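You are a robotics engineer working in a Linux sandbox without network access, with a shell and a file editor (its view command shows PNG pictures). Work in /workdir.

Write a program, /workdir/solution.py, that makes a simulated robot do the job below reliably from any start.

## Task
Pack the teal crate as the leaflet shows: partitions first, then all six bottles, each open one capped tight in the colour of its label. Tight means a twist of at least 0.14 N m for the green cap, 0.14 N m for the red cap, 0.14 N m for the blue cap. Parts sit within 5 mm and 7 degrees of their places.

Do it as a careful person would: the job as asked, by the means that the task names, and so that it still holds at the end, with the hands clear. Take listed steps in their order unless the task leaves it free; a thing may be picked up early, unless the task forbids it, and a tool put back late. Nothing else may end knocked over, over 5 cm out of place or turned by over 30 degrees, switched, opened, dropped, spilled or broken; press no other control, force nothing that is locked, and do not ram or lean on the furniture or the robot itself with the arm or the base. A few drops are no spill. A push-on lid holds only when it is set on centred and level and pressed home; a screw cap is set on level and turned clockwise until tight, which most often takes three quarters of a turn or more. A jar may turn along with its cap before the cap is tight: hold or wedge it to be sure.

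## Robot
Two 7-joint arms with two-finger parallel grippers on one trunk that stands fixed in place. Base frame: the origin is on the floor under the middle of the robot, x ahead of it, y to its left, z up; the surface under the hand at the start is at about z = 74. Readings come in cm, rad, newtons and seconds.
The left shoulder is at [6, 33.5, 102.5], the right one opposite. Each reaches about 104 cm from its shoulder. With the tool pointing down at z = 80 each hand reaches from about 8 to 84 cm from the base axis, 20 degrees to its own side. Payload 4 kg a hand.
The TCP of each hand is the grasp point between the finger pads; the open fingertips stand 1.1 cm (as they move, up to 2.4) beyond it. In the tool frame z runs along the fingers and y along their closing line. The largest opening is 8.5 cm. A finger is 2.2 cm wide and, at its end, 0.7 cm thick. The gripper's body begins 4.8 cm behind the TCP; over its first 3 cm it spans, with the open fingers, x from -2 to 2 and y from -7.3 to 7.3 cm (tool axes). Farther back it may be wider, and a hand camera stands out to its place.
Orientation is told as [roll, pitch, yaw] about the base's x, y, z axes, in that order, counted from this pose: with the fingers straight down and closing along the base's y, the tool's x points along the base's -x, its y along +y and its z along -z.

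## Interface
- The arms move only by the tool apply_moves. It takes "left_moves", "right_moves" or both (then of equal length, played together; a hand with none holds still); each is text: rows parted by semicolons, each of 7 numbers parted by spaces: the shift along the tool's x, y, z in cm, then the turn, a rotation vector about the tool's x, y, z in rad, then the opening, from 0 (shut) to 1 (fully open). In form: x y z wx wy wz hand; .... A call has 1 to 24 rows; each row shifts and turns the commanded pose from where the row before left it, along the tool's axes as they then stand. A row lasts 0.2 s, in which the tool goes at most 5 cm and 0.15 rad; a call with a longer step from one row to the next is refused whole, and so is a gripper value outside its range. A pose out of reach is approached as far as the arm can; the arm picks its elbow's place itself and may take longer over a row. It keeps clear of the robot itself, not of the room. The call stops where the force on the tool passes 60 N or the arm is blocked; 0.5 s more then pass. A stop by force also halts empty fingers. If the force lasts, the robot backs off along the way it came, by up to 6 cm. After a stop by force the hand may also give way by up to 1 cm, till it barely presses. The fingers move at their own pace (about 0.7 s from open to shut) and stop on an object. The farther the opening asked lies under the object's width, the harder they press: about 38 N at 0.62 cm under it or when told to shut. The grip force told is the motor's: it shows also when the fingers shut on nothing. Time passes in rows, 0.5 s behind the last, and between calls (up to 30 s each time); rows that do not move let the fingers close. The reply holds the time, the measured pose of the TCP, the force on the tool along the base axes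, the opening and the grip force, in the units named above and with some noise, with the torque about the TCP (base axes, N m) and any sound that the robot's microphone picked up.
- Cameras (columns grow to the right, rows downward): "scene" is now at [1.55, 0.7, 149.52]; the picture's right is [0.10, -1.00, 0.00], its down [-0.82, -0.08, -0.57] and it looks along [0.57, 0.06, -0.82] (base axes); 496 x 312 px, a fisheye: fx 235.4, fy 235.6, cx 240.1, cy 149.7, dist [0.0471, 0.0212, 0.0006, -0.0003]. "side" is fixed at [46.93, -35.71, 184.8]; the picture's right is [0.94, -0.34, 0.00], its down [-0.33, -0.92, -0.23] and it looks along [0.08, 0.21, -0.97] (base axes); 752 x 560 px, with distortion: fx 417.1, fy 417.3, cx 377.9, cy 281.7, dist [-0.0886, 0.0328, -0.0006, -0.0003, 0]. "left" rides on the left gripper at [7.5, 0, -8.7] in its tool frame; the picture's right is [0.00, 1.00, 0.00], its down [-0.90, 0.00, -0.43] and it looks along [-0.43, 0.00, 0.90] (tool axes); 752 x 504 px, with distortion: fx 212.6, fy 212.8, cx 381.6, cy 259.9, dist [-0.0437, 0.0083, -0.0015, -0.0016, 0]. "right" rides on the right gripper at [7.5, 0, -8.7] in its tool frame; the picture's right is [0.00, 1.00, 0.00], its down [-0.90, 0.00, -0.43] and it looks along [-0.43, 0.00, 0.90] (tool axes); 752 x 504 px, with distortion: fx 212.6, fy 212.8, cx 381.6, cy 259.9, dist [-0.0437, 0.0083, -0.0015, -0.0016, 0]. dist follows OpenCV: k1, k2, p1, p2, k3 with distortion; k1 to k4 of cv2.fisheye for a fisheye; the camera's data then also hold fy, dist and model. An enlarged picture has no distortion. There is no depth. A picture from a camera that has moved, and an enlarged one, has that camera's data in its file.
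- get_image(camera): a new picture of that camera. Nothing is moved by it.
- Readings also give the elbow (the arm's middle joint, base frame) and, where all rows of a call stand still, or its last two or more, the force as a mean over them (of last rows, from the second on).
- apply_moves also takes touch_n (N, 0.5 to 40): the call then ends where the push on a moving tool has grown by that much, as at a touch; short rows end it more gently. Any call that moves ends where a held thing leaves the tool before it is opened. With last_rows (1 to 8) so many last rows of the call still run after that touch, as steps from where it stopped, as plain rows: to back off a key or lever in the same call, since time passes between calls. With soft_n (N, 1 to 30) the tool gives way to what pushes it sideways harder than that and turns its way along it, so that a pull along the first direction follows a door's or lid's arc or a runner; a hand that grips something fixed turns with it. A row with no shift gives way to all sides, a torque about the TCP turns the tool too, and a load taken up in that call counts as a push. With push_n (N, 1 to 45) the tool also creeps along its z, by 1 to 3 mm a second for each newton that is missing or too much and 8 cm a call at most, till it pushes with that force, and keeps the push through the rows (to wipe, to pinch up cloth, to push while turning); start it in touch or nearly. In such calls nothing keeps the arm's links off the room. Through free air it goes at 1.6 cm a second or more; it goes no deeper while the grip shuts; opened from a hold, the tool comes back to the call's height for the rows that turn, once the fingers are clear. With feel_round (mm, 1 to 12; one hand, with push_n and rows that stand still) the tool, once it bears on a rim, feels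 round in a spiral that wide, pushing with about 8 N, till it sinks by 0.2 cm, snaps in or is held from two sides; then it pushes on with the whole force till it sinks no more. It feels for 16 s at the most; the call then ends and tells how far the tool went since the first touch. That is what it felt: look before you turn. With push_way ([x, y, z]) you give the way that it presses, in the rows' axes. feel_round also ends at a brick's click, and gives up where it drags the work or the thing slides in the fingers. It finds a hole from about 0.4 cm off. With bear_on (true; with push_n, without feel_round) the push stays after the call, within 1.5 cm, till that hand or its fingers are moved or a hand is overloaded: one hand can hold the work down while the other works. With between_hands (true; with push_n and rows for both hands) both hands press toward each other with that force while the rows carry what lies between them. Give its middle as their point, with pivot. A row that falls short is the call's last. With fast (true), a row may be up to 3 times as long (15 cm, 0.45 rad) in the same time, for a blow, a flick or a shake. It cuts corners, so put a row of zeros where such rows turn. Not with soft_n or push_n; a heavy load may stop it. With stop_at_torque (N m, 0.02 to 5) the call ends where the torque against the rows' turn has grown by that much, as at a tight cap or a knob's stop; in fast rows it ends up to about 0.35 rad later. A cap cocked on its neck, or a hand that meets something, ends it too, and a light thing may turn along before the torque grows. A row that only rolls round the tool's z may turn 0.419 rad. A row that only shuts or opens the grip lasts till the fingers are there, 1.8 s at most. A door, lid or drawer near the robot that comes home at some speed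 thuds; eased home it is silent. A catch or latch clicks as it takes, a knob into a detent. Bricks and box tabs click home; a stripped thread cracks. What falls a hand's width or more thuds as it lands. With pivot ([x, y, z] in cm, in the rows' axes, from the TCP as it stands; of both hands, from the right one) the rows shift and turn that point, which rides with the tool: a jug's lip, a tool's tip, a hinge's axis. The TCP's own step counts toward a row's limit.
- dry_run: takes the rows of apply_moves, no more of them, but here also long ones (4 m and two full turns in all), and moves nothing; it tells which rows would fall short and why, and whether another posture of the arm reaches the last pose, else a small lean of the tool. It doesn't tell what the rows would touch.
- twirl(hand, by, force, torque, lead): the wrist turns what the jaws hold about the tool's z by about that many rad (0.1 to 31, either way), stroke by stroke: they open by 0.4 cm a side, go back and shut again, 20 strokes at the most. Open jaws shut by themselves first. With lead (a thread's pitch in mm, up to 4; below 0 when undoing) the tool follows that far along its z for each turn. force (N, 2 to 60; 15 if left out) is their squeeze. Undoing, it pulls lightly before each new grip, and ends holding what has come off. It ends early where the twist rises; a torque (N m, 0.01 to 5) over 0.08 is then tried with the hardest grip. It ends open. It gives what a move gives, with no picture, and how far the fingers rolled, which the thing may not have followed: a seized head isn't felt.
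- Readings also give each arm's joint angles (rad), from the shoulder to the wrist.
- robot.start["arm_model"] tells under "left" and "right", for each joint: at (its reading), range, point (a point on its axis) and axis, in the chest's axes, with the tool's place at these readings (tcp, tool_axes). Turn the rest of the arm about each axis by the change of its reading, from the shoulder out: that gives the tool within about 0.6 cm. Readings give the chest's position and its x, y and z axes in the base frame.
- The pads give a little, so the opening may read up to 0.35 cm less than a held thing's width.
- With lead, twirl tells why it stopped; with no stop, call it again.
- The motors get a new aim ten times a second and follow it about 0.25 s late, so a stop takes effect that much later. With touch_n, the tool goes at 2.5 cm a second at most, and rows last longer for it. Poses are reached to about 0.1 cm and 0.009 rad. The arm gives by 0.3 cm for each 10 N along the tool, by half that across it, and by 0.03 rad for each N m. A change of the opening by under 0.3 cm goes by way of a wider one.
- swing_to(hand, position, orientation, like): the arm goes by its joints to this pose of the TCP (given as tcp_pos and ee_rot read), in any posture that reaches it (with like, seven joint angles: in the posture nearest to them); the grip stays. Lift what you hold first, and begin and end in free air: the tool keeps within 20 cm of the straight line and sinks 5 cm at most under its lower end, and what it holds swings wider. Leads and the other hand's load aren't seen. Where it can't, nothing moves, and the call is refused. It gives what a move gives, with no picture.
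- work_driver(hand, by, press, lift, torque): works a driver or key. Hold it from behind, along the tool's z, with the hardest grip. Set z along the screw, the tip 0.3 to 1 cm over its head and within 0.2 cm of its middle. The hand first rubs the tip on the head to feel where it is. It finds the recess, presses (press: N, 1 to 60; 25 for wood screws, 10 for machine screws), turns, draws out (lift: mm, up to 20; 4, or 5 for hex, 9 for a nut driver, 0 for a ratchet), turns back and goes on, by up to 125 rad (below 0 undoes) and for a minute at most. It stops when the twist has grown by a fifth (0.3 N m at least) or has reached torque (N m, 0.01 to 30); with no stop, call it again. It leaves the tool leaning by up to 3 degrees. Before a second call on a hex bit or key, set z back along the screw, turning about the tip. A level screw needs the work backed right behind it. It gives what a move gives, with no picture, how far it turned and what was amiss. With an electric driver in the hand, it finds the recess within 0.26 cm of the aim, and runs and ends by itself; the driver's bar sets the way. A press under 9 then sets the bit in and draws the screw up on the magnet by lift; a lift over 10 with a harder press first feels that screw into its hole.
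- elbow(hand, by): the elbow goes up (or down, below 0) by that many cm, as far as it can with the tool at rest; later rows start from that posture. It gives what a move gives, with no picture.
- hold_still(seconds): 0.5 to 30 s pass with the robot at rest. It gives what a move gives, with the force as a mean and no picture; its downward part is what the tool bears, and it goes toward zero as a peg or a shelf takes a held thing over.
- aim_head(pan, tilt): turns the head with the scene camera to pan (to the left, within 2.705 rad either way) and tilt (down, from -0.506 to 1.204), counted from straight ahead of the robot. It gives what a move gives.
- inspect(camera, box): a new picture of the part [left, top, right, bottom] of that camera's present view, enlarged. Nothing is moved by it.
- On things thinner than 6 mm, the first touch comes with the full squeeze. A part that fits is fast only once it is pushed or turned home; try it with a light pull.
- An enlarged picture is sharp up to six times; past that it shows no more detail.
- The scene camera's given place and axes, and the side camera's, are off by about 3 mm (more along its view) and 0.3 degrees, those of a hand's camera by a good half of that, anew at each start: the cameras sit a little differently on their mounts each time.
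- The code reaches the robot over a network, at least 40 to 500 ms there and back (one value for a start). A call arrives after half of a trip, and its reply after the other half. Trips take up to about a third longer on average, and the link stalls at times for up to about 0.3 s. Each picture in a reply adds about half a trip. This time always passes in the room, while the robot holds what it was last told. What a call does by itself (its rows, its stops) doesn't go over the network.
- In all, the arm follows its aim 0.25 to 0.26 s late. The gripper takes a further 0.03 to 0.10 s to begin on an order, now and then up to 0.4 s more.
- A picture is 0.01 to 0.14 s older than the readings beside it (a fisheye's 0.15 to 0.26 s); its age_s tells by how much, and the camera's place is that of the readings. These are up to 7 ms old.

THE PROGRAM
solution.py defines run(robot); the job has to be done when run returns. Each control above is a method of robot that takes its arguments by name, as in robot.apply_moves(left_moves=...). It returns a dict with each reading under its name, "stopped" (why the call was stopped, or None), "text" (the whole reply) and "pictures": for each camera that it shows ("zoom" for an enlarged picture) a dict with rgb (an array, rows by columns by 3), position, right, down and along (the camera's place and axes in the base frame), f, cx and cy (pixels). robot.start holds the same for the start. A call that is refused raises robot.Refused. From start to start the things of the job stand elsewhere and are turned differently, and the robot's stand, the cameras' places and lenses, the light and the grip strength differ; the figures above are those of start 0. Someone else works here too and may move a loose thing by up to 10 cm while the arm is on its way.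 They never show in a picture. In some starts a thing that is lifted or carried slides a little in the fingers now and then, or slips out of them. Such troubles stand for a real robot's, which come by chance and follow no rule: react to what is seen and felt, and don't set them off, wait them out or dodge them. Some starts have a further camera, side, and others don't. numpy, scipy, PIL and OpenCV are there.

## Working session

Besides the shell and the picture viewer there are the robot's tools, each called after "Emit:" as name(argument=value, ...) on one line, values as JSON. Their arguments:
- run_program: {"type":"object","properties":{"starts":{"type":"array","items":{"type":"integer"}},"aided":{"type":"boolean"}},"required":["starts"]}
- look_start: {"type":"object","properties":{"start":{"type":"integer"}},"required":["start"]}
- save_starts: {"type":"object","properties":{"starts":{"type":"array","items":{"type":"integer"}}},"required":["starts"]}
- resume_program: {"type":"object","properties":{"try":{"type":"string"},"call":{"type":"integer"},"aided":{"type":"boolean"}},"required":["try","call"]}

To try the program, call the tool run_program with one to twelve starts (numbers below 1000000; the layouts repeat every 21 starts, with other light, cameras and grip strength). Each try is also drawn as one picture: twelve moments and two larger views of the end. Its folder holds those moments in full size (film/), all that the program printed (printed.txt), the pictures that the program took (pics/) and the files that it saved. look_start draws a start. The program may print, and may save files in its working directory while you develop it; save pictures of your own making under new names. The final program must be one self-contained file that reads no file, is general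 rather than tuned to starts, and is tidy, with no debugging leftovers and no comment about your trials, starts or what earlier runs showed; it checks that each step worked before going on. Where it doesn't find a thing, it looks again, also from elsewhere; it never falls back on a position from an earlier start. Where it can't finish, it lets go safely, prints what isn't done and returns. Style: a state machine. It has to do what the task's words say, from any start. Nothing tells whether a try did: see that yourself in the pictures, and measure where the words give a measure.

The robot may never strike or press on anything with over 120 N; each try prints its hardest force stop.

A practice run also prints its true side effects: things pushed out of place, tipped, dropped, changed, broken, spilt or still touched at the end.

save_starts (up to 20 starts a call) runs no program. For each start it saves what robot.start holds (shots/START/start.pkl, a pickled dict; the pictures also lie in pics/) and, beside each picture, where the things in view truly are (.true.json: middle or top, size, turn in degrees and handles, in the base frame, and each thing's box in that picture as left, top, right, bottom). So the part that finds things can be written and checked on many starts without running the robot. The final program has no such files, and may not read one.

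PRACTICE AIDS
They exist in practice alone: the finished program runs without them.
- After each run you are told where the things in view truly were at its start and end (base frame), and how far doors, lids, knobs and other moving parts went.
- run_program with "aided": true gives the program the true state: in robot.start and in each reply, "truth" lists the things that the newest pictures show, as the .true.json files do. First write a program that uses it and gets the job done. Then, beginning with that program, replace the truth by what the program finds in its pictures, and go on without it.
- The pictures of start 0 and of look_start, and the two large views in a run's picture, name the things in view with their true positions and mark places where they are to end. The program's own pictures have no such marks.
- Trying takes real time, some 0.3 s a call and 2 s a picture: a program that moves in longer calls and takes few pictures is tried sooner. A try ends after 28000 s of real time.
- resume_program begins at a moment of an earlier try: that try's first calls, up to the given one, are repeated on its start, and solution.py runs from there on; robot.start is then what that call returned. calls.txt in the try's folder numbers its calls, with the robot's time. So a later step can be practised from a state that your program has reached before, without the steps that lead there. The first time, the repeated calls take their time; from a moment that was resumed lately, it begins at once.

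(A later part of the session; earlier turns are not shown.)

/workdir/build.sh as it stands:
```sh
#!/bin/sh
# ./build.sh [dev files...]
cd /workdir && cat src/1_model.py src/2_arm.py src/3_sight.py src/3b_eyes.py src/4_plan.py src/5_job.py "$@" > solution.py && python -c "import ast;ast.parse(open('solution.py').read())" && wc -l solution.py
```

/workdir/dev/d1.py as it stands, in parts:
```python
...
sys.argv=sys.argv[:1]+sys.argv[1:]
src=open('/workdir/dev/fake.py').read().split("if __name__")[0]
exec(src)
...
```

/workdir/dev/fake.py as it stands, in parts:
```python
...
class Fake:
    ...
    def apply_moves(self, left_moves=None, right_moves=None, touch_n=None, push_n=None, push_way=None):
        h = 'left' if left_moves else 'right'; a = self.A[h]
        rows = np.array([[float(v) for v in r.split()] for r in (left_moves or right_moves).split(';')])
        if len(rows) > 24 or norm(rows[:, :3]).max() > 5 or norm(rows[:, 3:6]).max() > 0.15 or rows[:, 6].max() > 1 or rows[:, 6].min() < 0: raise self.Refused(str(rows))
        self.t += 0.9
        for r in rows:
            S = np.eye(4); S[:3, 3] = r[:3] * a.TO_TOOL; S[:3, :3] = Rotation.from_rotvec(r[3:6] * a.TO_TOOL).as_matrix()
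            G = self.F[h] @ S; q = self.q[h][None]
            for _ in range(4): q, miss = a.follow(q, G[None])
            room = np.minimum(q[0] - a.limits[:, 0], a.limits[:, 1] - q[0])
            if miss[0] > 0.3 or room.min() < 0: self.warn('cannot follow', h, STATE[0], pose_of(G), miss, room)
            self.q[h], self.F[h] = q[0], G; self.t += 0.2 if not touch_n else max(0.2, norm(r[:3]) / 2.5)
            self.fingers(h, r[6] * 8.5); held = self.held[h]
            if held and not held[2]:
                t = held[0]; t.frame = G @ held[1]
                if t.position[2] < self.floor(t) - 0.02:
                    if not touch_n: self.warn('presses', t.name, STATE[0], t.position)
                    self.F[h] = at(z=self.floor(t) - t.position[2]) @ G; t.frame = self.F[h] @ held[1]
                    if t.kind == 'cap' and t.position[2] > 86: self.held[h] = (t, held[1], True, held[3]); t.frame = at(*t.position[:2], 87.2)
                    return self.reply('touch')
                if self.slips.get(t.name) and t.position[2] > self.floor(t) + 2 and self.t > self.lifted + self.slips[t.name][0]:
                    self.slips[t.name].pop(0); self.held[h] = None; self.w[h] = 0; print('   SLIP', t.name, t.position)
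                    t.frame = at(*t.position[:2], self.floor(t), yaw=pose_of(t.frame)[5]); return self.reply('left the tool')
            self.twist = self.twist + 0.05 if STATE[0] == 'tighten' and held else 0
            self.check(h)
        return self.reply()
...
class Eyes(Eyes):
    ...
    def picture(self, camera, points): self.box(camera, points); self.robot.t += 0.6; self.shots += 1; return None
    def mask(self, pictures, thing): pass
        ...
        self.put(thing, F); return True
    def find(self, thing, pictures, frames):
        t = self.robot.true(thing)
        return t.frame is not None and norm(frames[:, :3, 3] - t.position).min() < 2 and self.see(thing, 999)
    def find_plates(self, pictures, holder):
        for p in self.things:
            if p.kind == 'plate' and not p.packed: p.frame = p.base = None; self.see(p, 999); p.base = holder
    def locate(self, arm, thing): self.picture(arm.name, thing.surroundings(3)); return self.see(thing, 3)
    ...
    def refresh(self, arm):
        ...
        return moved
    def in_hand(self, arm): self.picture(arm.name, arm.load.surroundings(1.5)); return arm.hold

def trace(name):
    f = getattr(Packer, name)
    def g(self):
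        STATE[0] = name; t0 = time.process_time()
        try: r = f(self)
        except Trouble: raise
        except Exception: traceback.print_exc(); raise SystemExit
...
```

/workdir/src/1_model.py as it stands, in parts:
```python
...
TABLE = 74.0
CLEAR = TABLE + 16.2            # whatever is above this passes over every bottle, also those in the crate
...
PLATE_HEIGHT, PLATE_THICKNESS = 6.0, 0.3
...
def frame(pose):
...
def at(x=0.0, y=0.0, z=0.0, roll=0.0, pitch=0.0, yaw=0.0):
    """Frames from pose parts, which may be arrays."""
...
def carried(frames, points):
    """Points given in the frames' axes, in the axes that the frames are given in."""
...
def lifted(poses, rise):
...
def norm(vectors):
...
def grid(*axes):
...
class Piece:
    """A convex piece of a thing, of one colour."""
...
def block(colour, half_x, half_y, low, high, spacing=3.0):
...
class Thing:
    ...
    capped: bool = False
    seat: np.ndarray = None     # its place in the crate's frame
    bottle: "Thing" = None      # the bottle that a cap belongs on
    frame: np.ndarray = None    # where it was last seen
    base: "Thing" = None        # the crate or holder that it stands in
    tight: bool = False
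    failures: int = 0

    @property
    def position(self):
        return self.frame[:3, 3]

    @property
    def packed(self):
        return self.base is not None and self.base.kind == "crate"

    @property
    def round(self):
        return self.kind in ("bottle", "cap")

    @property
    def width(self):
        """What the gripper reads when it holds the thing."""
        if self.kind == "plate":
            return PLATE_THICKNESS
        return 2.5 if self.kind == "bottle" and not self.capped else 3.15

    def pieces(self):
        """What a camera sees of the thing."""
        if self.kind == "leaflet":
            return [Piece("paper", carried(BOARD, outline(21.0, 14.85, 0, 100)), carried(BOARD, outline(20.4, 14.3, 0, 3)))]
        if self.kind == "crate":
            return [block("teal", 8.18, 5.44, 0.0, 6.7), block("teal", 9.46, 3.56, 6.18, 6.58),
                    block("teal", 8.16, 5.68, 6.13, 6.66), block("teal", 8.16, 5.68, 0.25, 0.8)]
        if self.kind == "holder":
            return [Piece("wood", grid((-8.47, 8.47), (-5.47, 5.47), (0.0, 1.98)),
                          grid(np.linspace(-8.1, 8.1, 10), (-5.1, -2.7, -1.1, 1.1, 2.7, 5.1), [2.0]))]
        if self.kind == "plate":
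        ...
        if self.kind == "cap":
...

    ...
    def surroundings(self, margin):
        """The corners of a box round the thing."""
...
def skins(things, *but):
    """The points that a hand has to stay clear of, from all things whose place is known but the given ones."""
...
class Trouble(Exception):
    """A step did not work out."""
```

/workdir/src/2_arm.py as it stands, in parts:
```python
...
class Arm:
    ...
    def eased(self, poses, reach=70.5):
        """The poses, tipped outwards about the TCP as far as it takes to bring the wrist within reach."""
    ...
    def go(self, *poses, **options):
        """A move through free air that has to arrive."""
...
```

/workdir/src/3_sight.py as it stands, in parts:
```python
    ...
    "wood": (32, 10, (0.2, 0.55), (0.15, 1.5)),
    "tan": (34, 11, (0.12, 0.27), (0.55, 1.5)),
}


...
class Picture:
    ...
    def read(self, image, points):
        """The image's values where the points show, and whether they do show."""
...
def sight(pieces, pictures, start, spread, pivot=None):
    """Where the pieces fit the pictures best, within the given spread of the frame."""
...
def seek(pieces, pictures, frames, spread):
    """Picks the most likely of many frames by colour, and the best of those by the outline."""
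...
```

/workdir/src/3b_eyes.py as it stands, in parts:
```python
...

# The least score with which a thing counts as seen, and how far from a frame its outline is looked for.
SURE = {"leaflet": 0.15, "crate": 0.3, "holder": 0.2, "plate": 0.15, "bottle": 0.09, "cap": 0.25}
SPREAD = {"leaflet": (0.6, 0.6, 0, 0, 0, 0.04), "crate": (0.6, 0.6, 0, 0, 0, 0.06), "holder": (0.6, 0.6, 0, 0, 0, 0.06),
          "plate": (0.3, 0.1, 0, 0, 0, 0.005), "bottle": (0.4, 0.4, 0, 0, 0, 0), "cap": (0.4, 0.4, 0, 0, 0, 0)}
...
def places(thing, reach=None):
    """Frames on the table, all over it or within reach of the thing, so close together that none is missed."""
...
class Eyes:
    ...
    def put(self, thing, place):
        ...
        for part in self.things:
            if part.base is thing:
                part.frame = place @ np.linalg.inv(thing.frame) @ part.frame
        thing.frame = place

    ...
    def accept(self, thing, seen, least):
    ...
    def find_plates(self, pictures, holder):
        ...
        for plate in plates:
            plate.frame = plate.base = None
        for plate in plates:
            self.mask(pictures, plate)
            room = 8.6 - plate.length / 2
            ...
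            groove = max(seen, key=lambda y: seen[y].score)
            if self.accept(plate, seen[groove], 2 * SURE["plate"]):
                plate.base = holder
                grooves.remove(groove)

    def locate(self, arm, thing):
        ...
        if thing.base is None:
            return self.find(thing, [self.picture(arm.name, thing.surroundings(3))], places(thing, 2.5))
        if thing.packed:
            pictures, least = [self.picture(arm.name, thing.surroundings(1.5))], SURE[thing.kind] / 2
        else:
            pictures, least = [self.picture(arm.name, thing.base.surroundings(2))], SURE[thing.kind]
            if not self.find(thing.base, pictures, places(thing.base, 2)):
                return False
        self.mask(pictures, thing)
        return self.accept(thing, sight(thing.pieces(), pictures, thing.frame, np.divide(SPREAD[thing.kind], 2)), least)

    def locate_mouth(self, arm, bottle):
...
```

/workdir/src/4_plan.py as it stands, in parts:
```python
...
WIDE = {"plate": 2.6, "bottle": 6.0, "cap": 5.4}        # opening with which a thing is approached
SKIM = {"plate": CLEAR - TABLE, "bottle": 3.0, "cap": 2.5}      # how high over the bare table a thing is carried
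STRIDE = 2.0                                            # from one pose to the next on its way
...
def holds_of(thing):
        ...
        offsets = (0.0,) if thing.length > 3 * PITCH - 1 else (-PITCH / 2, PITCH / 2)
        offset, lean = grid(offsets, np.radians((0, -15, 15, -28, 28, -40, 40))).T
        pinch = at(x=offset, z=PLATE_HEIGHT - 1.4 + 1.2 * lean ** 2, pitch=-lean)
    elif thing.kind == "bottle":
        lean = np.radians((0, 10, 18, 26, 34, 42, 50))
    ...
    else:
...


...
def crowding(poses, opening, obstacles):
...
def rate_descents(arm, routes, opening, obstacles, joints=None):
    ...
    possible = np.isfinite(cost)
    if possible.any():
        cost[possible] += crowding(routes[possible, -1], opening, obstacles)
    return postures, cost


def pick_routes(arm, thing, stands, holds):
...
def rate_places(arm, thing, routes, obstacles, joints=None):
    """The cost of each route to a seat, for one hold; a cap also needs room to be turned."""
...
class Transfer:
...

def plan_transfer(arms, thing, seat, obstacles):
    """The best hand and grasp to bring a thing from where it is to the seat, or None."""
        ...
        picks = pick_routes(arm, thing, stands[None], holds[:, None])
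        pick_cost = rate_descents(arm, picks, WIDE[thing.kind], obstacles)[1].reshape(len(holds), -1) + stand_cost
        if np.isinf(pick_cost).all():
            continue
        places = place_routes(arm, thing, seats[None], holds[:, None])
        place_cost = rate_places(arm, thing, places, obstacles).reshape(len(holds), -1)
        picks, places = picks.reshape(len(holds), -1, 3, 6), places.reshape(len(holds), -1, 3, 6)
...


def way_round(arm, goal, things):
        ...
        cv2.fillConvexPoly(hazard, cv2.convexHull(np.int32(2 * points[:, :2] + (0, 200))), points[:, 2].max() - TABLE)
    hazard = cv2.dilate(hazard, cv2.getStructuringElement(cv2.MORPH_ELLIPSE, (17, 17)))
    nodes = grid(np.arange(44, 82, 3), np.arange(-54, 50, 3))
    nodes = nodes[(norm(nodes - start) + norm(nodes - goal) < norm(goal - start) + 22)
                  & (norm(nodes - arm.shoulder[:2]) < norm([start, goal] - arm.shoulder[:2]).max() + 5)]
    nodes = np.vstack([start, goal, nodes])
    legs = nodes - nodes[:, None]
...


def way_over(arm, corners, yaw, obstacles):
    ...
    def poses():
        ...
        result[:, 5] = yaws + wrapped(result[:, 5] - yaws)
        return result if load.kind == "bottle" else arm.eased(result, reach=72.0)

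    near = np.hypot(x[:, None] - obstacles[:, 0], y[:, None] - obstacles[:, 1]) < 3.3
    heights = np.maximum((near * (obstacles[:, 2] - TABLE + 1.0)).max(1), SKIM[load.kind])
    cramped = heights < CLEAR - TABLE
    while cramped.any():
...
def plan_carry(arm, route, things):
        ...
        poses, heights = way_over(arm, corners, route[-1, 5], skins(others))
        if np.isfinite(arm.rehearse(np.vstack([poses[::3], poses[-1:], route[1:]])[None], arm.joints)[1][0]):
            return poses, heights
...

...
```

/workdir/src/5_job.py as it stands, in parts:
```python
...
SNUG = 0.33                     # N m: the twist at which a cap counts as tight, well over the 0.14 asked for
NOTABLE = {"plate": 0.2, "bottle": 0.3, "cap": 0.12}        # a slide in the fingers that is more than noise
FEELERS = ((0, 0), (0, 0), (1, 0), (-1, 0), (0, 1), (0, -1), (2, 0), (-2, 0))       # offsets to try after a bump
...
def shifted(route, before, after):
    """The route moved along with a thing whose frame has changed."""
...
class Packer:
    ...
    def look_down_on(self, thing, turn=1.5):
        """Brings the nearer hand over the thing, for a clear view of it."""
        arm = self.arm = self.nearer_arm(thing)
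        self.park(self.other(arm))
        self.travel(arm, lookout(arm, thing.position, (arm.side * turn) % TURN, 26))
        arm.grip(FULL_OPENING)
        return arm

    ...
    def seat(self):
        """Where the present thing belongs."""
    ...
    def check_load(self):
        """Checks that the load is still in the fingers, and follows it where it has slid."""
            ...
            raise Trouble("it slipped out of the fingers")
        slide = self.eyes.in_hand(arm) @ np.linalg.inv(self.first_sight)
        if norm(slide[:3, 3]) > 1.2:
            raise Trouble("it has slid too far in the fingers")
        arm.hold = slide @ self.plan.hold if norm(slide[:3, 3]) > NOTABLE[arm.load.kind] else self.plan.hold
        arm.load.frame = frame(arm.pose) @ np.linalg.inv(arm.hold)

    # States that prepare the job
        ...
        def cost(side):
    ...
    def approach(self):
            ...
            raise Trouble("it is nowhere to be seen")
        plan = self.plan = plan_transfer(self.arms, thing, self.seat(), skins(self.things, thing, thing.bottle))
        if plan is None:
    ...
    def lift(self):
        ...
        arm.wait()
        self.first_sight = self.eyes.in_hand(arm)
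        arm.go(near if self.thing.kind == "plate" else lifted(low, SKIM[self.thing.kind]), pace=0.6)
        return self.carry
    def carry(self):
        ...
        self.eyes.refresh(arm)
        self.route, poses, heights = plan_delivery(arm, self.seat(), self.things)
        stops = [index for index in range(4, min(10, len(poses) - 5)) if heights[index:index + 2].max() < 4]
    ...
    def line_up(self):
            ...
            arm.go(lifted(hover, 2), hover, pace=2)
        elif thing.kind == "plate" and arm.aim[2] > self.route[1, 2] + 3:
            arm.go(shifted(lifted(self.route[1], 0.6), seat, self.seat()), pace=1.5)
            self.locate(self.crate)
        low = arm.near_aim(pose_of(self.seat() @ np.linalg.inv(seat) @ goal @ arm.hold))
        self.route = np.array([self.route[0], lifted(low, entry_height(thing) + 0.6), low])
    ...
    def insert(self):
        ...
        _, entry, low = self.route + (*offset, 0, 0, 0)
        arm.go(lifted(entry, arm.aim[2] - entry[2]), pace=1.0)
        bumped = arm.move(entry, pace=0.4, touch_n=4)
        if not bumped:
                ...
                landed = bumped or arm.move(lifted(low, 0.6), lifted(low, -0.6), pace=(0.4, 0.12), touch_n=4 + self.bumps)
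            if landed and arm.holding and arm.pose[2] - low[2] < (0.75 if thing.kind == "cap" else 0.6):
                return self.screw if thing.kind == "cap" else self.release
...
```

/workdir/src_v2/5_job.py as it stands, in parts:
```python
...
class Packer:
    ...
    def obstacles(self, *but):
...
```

View /workdir/tmp/a.png

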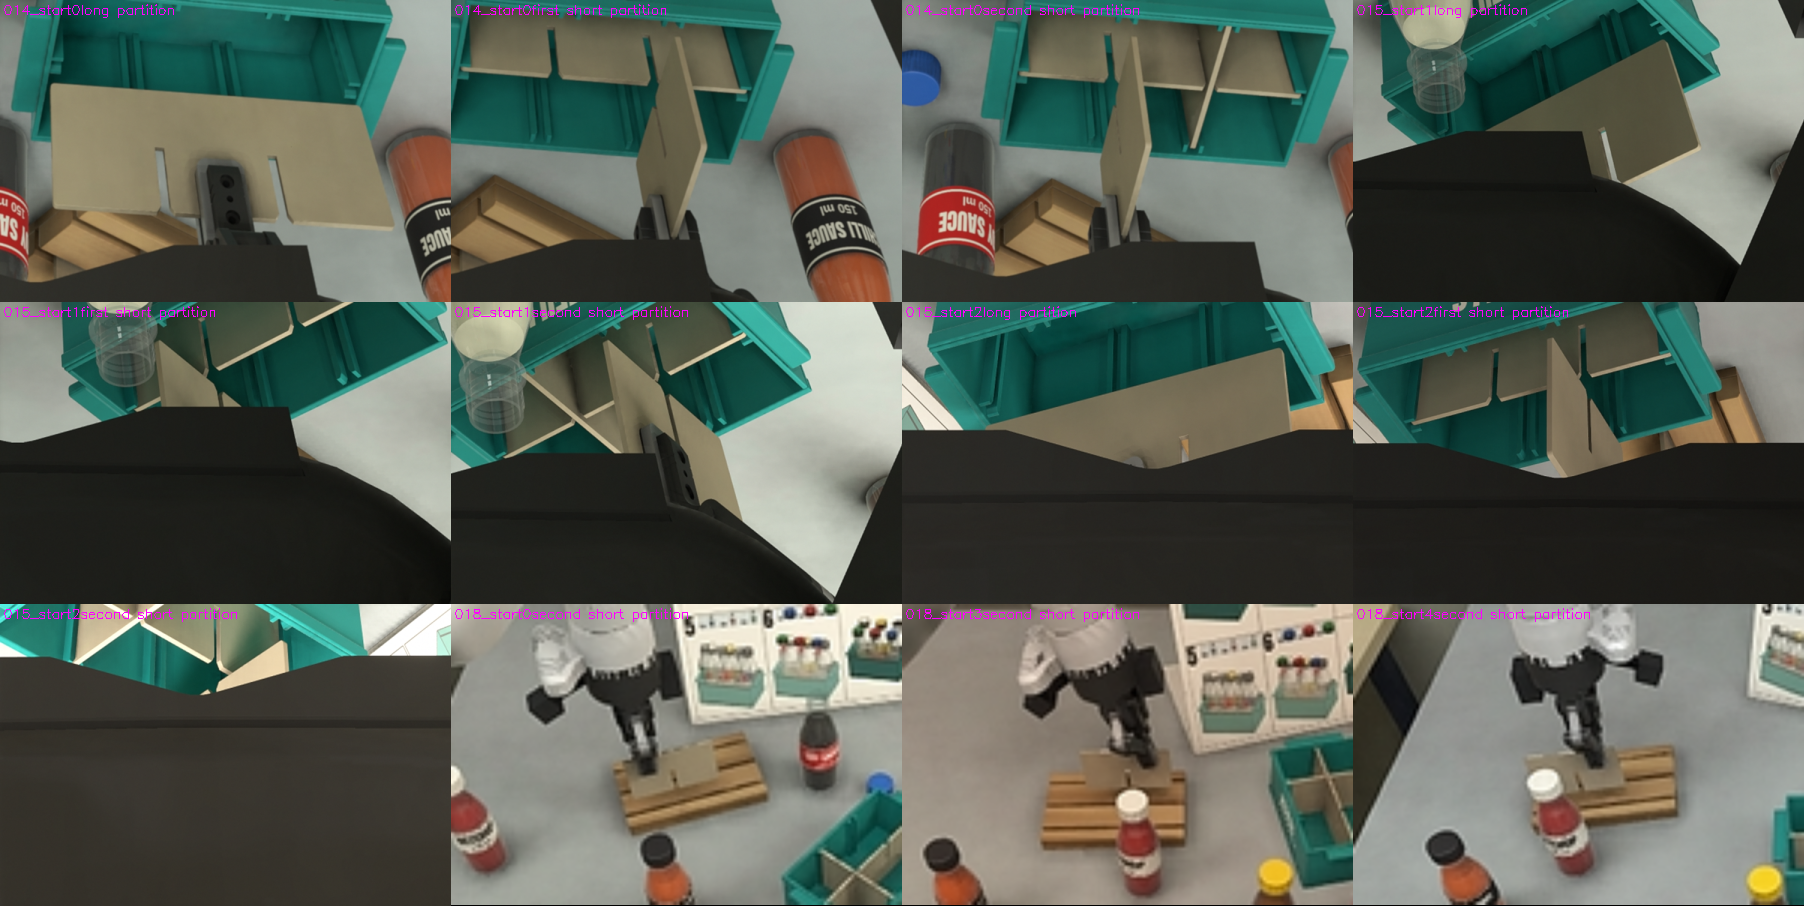

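```bash
cd /workdir && python - <<'EOF'
def sub(path, *pairs):
    s=open(path).read()
    for a,b in zip(pairs[::2],pairs[1::2]):
        assert s.count(a)==1,(path,a,s.count(a))
        s=s.replace(a,b)
    open(path,'w').write(s)
open('dev/sub.py','w').write('''def sub(path, *pairs):
    path='/workdir/'+path;s=open(path).read()
    for a,b in zip(pairs[::2],pairs[1::2]):
        assert s.count(a)==1,(path,a,s.count(a))
        s=s.replace(a,b)
    open(path,'w').write(s)
''')
sub('src/1_model.py',
'''        if self.kind == "plate":
            return [block("tan", self.length / 2 - 0.02, PLATE_THICKNESS / 2, 5.84, 5.84, spacing=0.4)]
''','''        if self.kind == "plate" and self.base:
            return [block("tan", self.length / 2 - 0.02, PLATE_THICKNESS / 2, 5.84, 5.84, spacing=0.4)]
        if self.kind == "plate":
            half = self.length / 2 - 0.02
            return [Piece("card", grid((-half, half), (-0.15, 0.15), (0.05, 5.9)),
                          grid(np.linspace(0.4 - half, half - 0.4, 10), [0], (0.45, 2.1, 3.9, 5.5)))]
''')
sub('src/3_sight.py','''    "tan": (34, 11, (0.12, 0.27), (0.55, 1.5)),
''','''    "tan": (34, 11, (0.12, 0.27), (0.55, 1.5)),
    "card": (38, 17, (0.1, 0.28), (0.4, 1.5)),
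''')
sub('src/3b_eyes.py',
'''# The least score with which a thing counts as seen, and how far from a frame its outline is looked for.
SURE = {"leaflet": 0.15, "crate": 0.3, "holder": 0.2, "plate": 0.15, "bottle": 0.09, "cap": 0.25}
''','''# The least score with which a thing counts as found, the same where it is expected and seen steeply from above,
# and how far from a frame its outline is looked for.
SURE = {"leaflet": 0.15, "crate": 0.3, "holder": 0.2, "plate": 0.3, "bottle": 0.09, "cap": 0.22}
LIKELY = {"crate": 0.2, "holder": 0.2, "plate": 0.15, "bottle": 0.03, "cap": 0.15}
''',
'''    def find(self, thing, pictures, frames):
        """Looks for the thing near the given frames. Tells whether it is there."""
        self.mask(pictures, thing)
        return self.accept(thing, seek(thing.pieces(), pictures, frames, SPREAD[thing.kind]), SURE[thing.kind])
''','''    def find(self, thing, pictures, frames, least=SURE):
        """Looks for the thing near the given frames. Tells whether it is there."""
        self.mask(pictures, thing)
        return self.accept(thing, seek(thing.pieces(), pictures, frames, SPREAD[thing.kind]), least[thing.kind])
''',
'''            plate.frame = plate.base = None
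        for plate in plates:
''','''            plate.frame, plate.base = None, holder
        for plate in plates:
''',
'''            if self.accept(plate, seen[groove], 2 * SURE["plate"]):
                plate.base = holder
                grooves.remove(groove)
''','''            if self.accept(plate, seen[groove], SURE["plate"]):
                grooves.remove(groove)
            else:
                plate.base = None
''',
'''            if part.base is thing:
''','''            if part.base is thing and part.frame is not None:
''',
'''            return self.find(thing, [self.picture(arm.name, thing.surroundings(3))], places(thing, 2.5))
        if thing.packed:
            pictures, least = [self.picture(arm.name, thing.surroundings(1.5))], SURE[thing.kind] / 2
        else:
            pictures, least = [self.picture(arm.name, thing.base.surroundings(2))], SURE[thing.kind]
            if not self.find(thing.base, pictures, places(thing.base, 2)):
                return False
        self.mask(pictures, thing)
        return self.accept(thing, sight(thing.pieces(), pictures, thing.frame, np.divide(SPREAD[thing.kind], 2)), least)
''','''            return self.find(thing, [self.picture(arm.name, thing.surroundings(3))], places(thing, 2.5), LIKELY)
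        pictures = [self.picture(arm.name, (thing if thing.packed else thing.base).surroundings(2))]
        if not thing.packed and not self.find(thing.base, pictures, places(thing.base, 2), LIKELY):
            return False
        self.mask(pictures, thing)
        seen = sight(thing.pieces(), pictures, thing.frame, np.divide(SPREAD[thing.kind], 2))
        return self.accept(thing, seen, LIKELY[thing.kind])
''',
'''    def in_hand(self, arm):
        """The hand's frame in that of its load, as its camera sees it."""
        load, hand = arm.load, frame(arm.pose)
        pictures = [self.picture(arm.name, load.surroundings(1.5))]
        self.mask(pictures, load)
        seen = sight(load.pieces(), pictures, load.frame, (0.15, 0.03, 0.4, 0, 0.02, 0), hand @ at(z=-1.4))
        return np.linalg.inv(seen.frame) @ hand
''','''    def in_hand(self, arm, hold):
        """The hand's frame in that of its load, as seen. A partition shows only its edge to the hand that holds it."""
        load, hand = arm.load, frame(arm.pose)
        cameras, swing = (self.lenses.keys() - {"side"}, 0.08) if load.kind == "plate" else ([arm.name], 0.02)
        pictures = [self.picture(camera, load.surroundings(2)) for camera in sorted(cameras)]
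        self.mask(pictures, load)
        seen = sight(load.pieces(), pictures, hand @ np.linalg.inv(hold), (0.15, 0.03, 0.5, 0, swing, 0),
                     hand @ at(z=-1.4))
        return np.linalg.inv(seen.frame) @ hand
''')
sub('src/4_plan.py',
'''SKIM = {"plate": CLEAR - TABLE, "bottle": 3.0, "cap": 2.5} ''','''SKIM = {"plate": 9.0, "bottle": 3.0, "cap": 2.5} ''',
'''        offset, lean = grid(offsets, np.radians((0, -15, 15, -28, 28, -40, 40))).T
        pinch = at(x=offset, z=PLATE_HEIGHT - 1.4 + 1.2 * lean ** 2, pitch=-lean)
''','''        offset, lean = grid(offsets, np.radians((0, -15, 15, -28, 28, -40, 40))).T
        pinch = at(x=offset, z=PLATE_HEIGHT - 1.9 + 1.6 * abs(lean), pitch=-lean)
''',
'''    hazard = cv2.dilate(hazard, cv2.getStructuringElement(cv2.MORPH_ELLIPSE, (17, 17)))
    nodes = grid(np.arange(44, 82, 3), np.arange(-54, 50, 3))
    nodes = nodes[(norm(nodes - start) + norm(nodes - goal) < norm(goal - start) + 22)
                  & (norm(nodes - arm.shoulder[:2]) < norm([start, goal] - arm.shoulder[:2]).max() + 5)]
''','''    size = 17 + 2 * int(0.6 * arm.load.length)
    hazard = cv2.dilate(hazard, cv2.getStructuringElement(cv2.MORPH_ELLIPSE, (size, size)))
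    nodes = grid(np.arange(44, 82, 3), np.arange(-54, 50, 3))
    reach = max(norm([start, goal] - arm.shoulder[:2]).max(), 66)
    nodes = nodes[(norm(nodes - start) + norm(nodes - goal) < norm(goal - start) + 22)
                  & (norm(nodes - arm.shoulder[:2]) < reach + 1)]
''',
'''        return result if load.kind == "bottle" else arm.eased(result, reach=72.0)

    near = np.hypot(x[:, None] - obstacles[:, 0], y[:, None] - obstacles[:, 1]) < 3.3
    heights = np.maximum((near * (obstacles[:, 2] - TABLE + 1.0)).max(1), SKIM[load.kind])
''','''        return arm.eased(result, reach=72.7)

    around = carried(np.linalg.inv(at(x, y, TABLE, yaw=yaws)), obstacles)
    near = np.hypot(np.maximum(abs(around[..., 0]) - load.length / 2, 0), around[..., 1]) < (1.6 if load.length else 3.3)
    heights = np.maximum((near * (around[..., 2] + (2.2 if load.length else 1.5))).max(1), SKIM[load.kind])
''',
'''np.vstack([poses[::3], poses[-1:], route[1:]])''','''np.vstack([poses[::2], poses[-1:], route[1:]])''')
sub('src/5_job.py',
'''NOTABLE = {"plate": 0.2, "bottle": 0.3, "cap": 0.12} ''','''NOTABLE = {"plate": 0.35, "bottle": 0.3, "cap": 0.12} ''',
'''        slide = self.eyes.in_hand(arm) @ np.linalg.inv(self.first_sight)
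        if norm(slide[:3, 3]) > 1.2:
            raise Trouble("it has slid too far in the fingers")
        arm.hold = slide @ self.plan.hold if norm(slide[:3, 3]) > NOTABLE[arm.load.kind] else self.plan.hold
        arm.load.frame = frame(arm.pose) @ np.linalg.inv(arm.hold)
''','''        slide = self.eyes.in_hand(arm, self.plan.hold) @ np.linalg.inv(self.first_sight)
        slid = norm(carried(slide, arm.load.ends) - arm.load.ends).max()
        arm.hold = slide @ self.plan.hold if slid > NOTABLE[arm.load.kind] else self.plan.hold
        arm.load.frame = frame(arm.pose) @ np.linalg.inv(arm.hold)
''',
'''        self.first_sight = self.eyes.in_hand(arm)
''','''        self.first_sight = self.eyes.in_hand(arm, arm.hold) if self.thing.round else arm.hold
''',
'''        arm = self.arm
        self.check_load()
        self.eyes.refresh(arm)
''','''        arm = self.arm
        if self.thing.round or not arm.holding:
            self.check_load()
        self.eyes.refresh(arm)
''',
'''        elif thing.kind == "plate" and arm.aim[2] > self.route[1, 2] + 3:
            arm.go(shifted(lifted(self.route[1], 0.6), seat, self.seat()), pace=1.5)
            self.locate(self.crate)
''','',
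'''        arm.go(lifted(entry, arm.aim[2] - entry[2]), pace=1.0)
''','''        arm.go(arm.eased(lifted(entry, max(arm.aim[2] - entry[2], 0)), reach=72.7), pace=1.0)
''',
'''(0.75 if thing.kind == "cap" else 0.6)''','''(0.75 if thing.kind == "cap" else 1.4)''')
sub('src/1_model.py','''    def pieces(self):
''','''    @property
    def ends(self):
        """The two ends of its foot, in its own frame."""
        return grid((-self.length / 2, self.length / 2), [0], [0])

    def pieces(self):
''')
sub('dev/fake.py','def in_hand(self, arm): self.picture(arm.name, arm.load.surroundings(1.5)); return arm.hold','def in_hand(self, arm, hold): self.picture(arm.name, arm.load.surroundings(1.5)); return hold',
'self.twist + 0.05','self.twist + 0.1','def find(self, thing, pictures, frames):','def find(self, thing, pictures, frames, least=None):')
EOF
grep -n "pictures" src/3b_eyes.py | head -3; python -c "
import pickle;print(pickle.load(open('runs/018_start0/start.pkl','rb'))['pictures'].keys())"
for s in "1 4 10 2" "3 0 7 9"; do OMP_NUM_THREADS=1 timeout 570 python dev/fake.py $s > "tmp/f_$s.txt" 2>&1 & done; wait; cat tmp/f_*.txt; rm tmp/f_*.txt
```

```text
35:    """Takes the pictures and keeps the things' frames up to date."""
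39:        self.lenses = dict(robot.start["pictures"])
45:        self.lenses["scene"] = robot.get_image(camera="scene")["pictures"]["scene"]
dict_keys(['scene', 'right', 'left', 'side'])
START 1 [55.7  3.6 -3. ] [65.3  28.2  -1.36]
The crate is packed and the caps are tight.
  t 1104 calls 414 pics 204 cpu {'calibrate': 3, 'choose_side': 6, 'approach': 14, 'grasp': 6, 'lift': 2, 'carry': 12, 'insert': 14, 'release': 3, 'screw': 14, 'hold_bottle': 6, 'let_go': 2}
START 4 [59.8  -2.6   1.61] [71.8 30.1 -1.4]
The crate is packed and the caps are tight.
  t 1110 calls 422 pics 222 cpu {'calibrate': 3, 'approach': 14, 'grasp': 6, 'lift': 2, 'carry': 14, 'insert': 13, 'release': 2, 'screw': 14, 'hold_bottle': 6}
START 10 [62.9   4.1   1.73] [69.   35.3  -1.78]
   WARN hand hits right cooking oil bottle [66.9  -9.9  79.89  0.   -0.   -0.79] 5.399965 t 774 grasp
The crate is packed and the caps are tight.
  t 1059 calls 407 pics 201 cpu {'calibrate': 2, 'approach': 13, 'grasp': 5, 'lift': 2, 'carry': 11, 'insert': 12, 'release': 2, 'screw': 11, 'hold_bottle': 7, 'let_go': 2}
START 2 [67.9  -2.    2.97] [68.9  17.8  -1.82]
The crate is packed and the caps are tight.
  t 1127 calls 421 pics 219 cpu {'calibrate': 3, 'choose_side': 5, 'approach': 13, 'grasp': 5, 'lift': 2, 'carry': 12, 'insert': 11, 'release': 2, 'screw': 14, 'hold_bottle': 5, 'let_go': 2}
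START 3 [ 67.5  -11.5   -2.93] [69.6  14.8  -1.55]
The crate is packed and the caps are tight.
  t 1124 calls 419 pics 213 cpu {'calibrate': 3, 'choose_side': 5, 'approach': 15, 'grasp': 6, 'lift': 2, 'carry': 15, 'insert': 14, 'release': 3, 'screw': 15, 'hold_bottle': 6, 'let_go': 2}
START 0 [55.8  -3.1   2.46] [72.   19.   -1.22]
The crate is packed and the caps are tight.
  t 1143 calls 419 pics 210 cpu {'calibrate': 3, 'approach': 13, 'grasp': 5, 'lift': 2, 'carry': 12, 'insert': 13, 'release': 3, 'screw': 13, 'hold_bottle': 6}
START 7 [55.3   3.1  -2.91] [76.8  29.5  -1.52]
   WARN hand hits left long partition [55.3   3.1  80.23 -0.    0.   -2.91] 1.050005 t 157 release
The crate is packed and the caps are tight.
  t 1152 calls 414 pics 207 cpu {'calibrate': 3, 'choose_side': 5, 'approach': 13, 'grasp': 5, 'carry': 12, 'insert': 13, 'release': 2, 'screw': 12, 'hold_bottle': 5}
START 9 [ 56.1  -22.    -1.45] [65.5  20.4  -1.92]
The crate is packed and the caps are tight.
  t 1163 calls 427 pics 225 cpu {'calibrate': 2, 'approach': 13, 'grasp': 5, 'carry': 15, 'insert': 12, 'release': 2, 'screw': 13, 'hold_bottle': 6, 'let_go': 2}
```

```bash
cd /workdir && python - <<'EOF'
exec(open('dev/sub.py').read())
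sub('src/4_plan.py','''    if possible.any():
        cost[possible] += crowding(routes[possible, -1], opening, obstacles)
    return postures, cost
''','''    if possible.any():
        low, above = routes[possible, -1], routes[possible, -2]
        cost[possible] += np.max([crowding(poses, opening, obstacles) for poses in (low, (low + above) / 2, above)], 0)
    return postures, cost
''')
EOF
./build.sh dev/watch.py; for s in "10" "6"; do OMP_NUM_THREADS=1 timeout 570 python dev/fake.py $s > "tmp/f_$s.txt" 2>&1 & done; wait; cat tmp/f_*.txt; rm tmp/f_*.txt; (OMP_NUM_THREADS=1 nohup python dev/fake.py $(seq 100 125) > tmp/fake2.txt 2>&1 &)
```

```text
1818 solution.py
START 10 [62.9   4.1   1.73] [69.   35.3  -1.78]
   WARN hand hits right cooking oil bottle [66.9  -9.9  79.89  0.   -0.   -0.79] 5.399965 t 774 grasp
The crate is packed and the caps are tight.
  t 1059 calls 407 pics 201 cpu {'calibrate': 3, 'approach': 16, 'grasp': 5, 'lift': 2, 'carry': 11, 'insert': 12, 'release': 2, 'screw': 15, 'hold_bottle': 8, 'take_cap': 2, 'let_go': 3}
START 6 [57.3  -8.5   0.31] [69.1  20.8  -1.59]
The crate is packed and the caps are tight.
  t 1119 calls 422 pics 219 cpu {'calibrate': 3, 'choose_side': 6, 'approach': 15, 'grasp': 5, 'carry': 15, 'insert': 12, 'release': 2, 'screw': 13, 'hold_bottle': 6, 'let_go': 2}
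```

```bash
cd /workdir && pkill -f dev/fake.py; python - <<'EOF'
exec(open('dev/sub.py').read())
sub('src/4_plan.py','''def plan_transfer(arms, thing, seat, obstacles):''','''def plan_transfer(arms, thing, seat, things):''',
'''        pick_cost = rate_descents(arm, picks, WIDE[thing.kind], obstacles)[1].reshape(len(holds), -1) + stand_cost
''','''        pick_cost = rate_descents(arm, picks, WIDE[thing.kind], skins(things, thing))[1].reshape(len(holds), -1)
        pick_cost += stand_cost
''','''rate_places(arm, thing, places, obstacles).reshape(len(holds), -1)''','''rate_places(arm, thing, places, skins(things, thing, thing.bottle)).reshape(len(holds), -1)''')
sub('src/5_job.py','self.seat(), skins(self.things, thing, thing.bottle))','self.seat(), self.things)')
EOF
./build.sh dev/watch.py; OMP_NUM_THREADS=1 python dev/fake.py 10; (OMP_NUM_THREADS=1 nohup python dev/fake.py $(seq 100 125) > tmp/fake2.txt 2>&1 &)
```

```text
1819 solution.py
START 10 [62.9   4.1   1.73] [69.   35.3  -1.78]
The crate is packed and the caps are tight.
  t 1065 calls 405 pics 201 cpu {'calibrate': 4, 'approach': 16, 'grasp': 5, 'lift': 2, 'carry': 12, 'insert': 12, 'release': 2, 'screw': 13, 'hold_bottle': 7, 'take_cap': 2, 'let_go': 3}
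```

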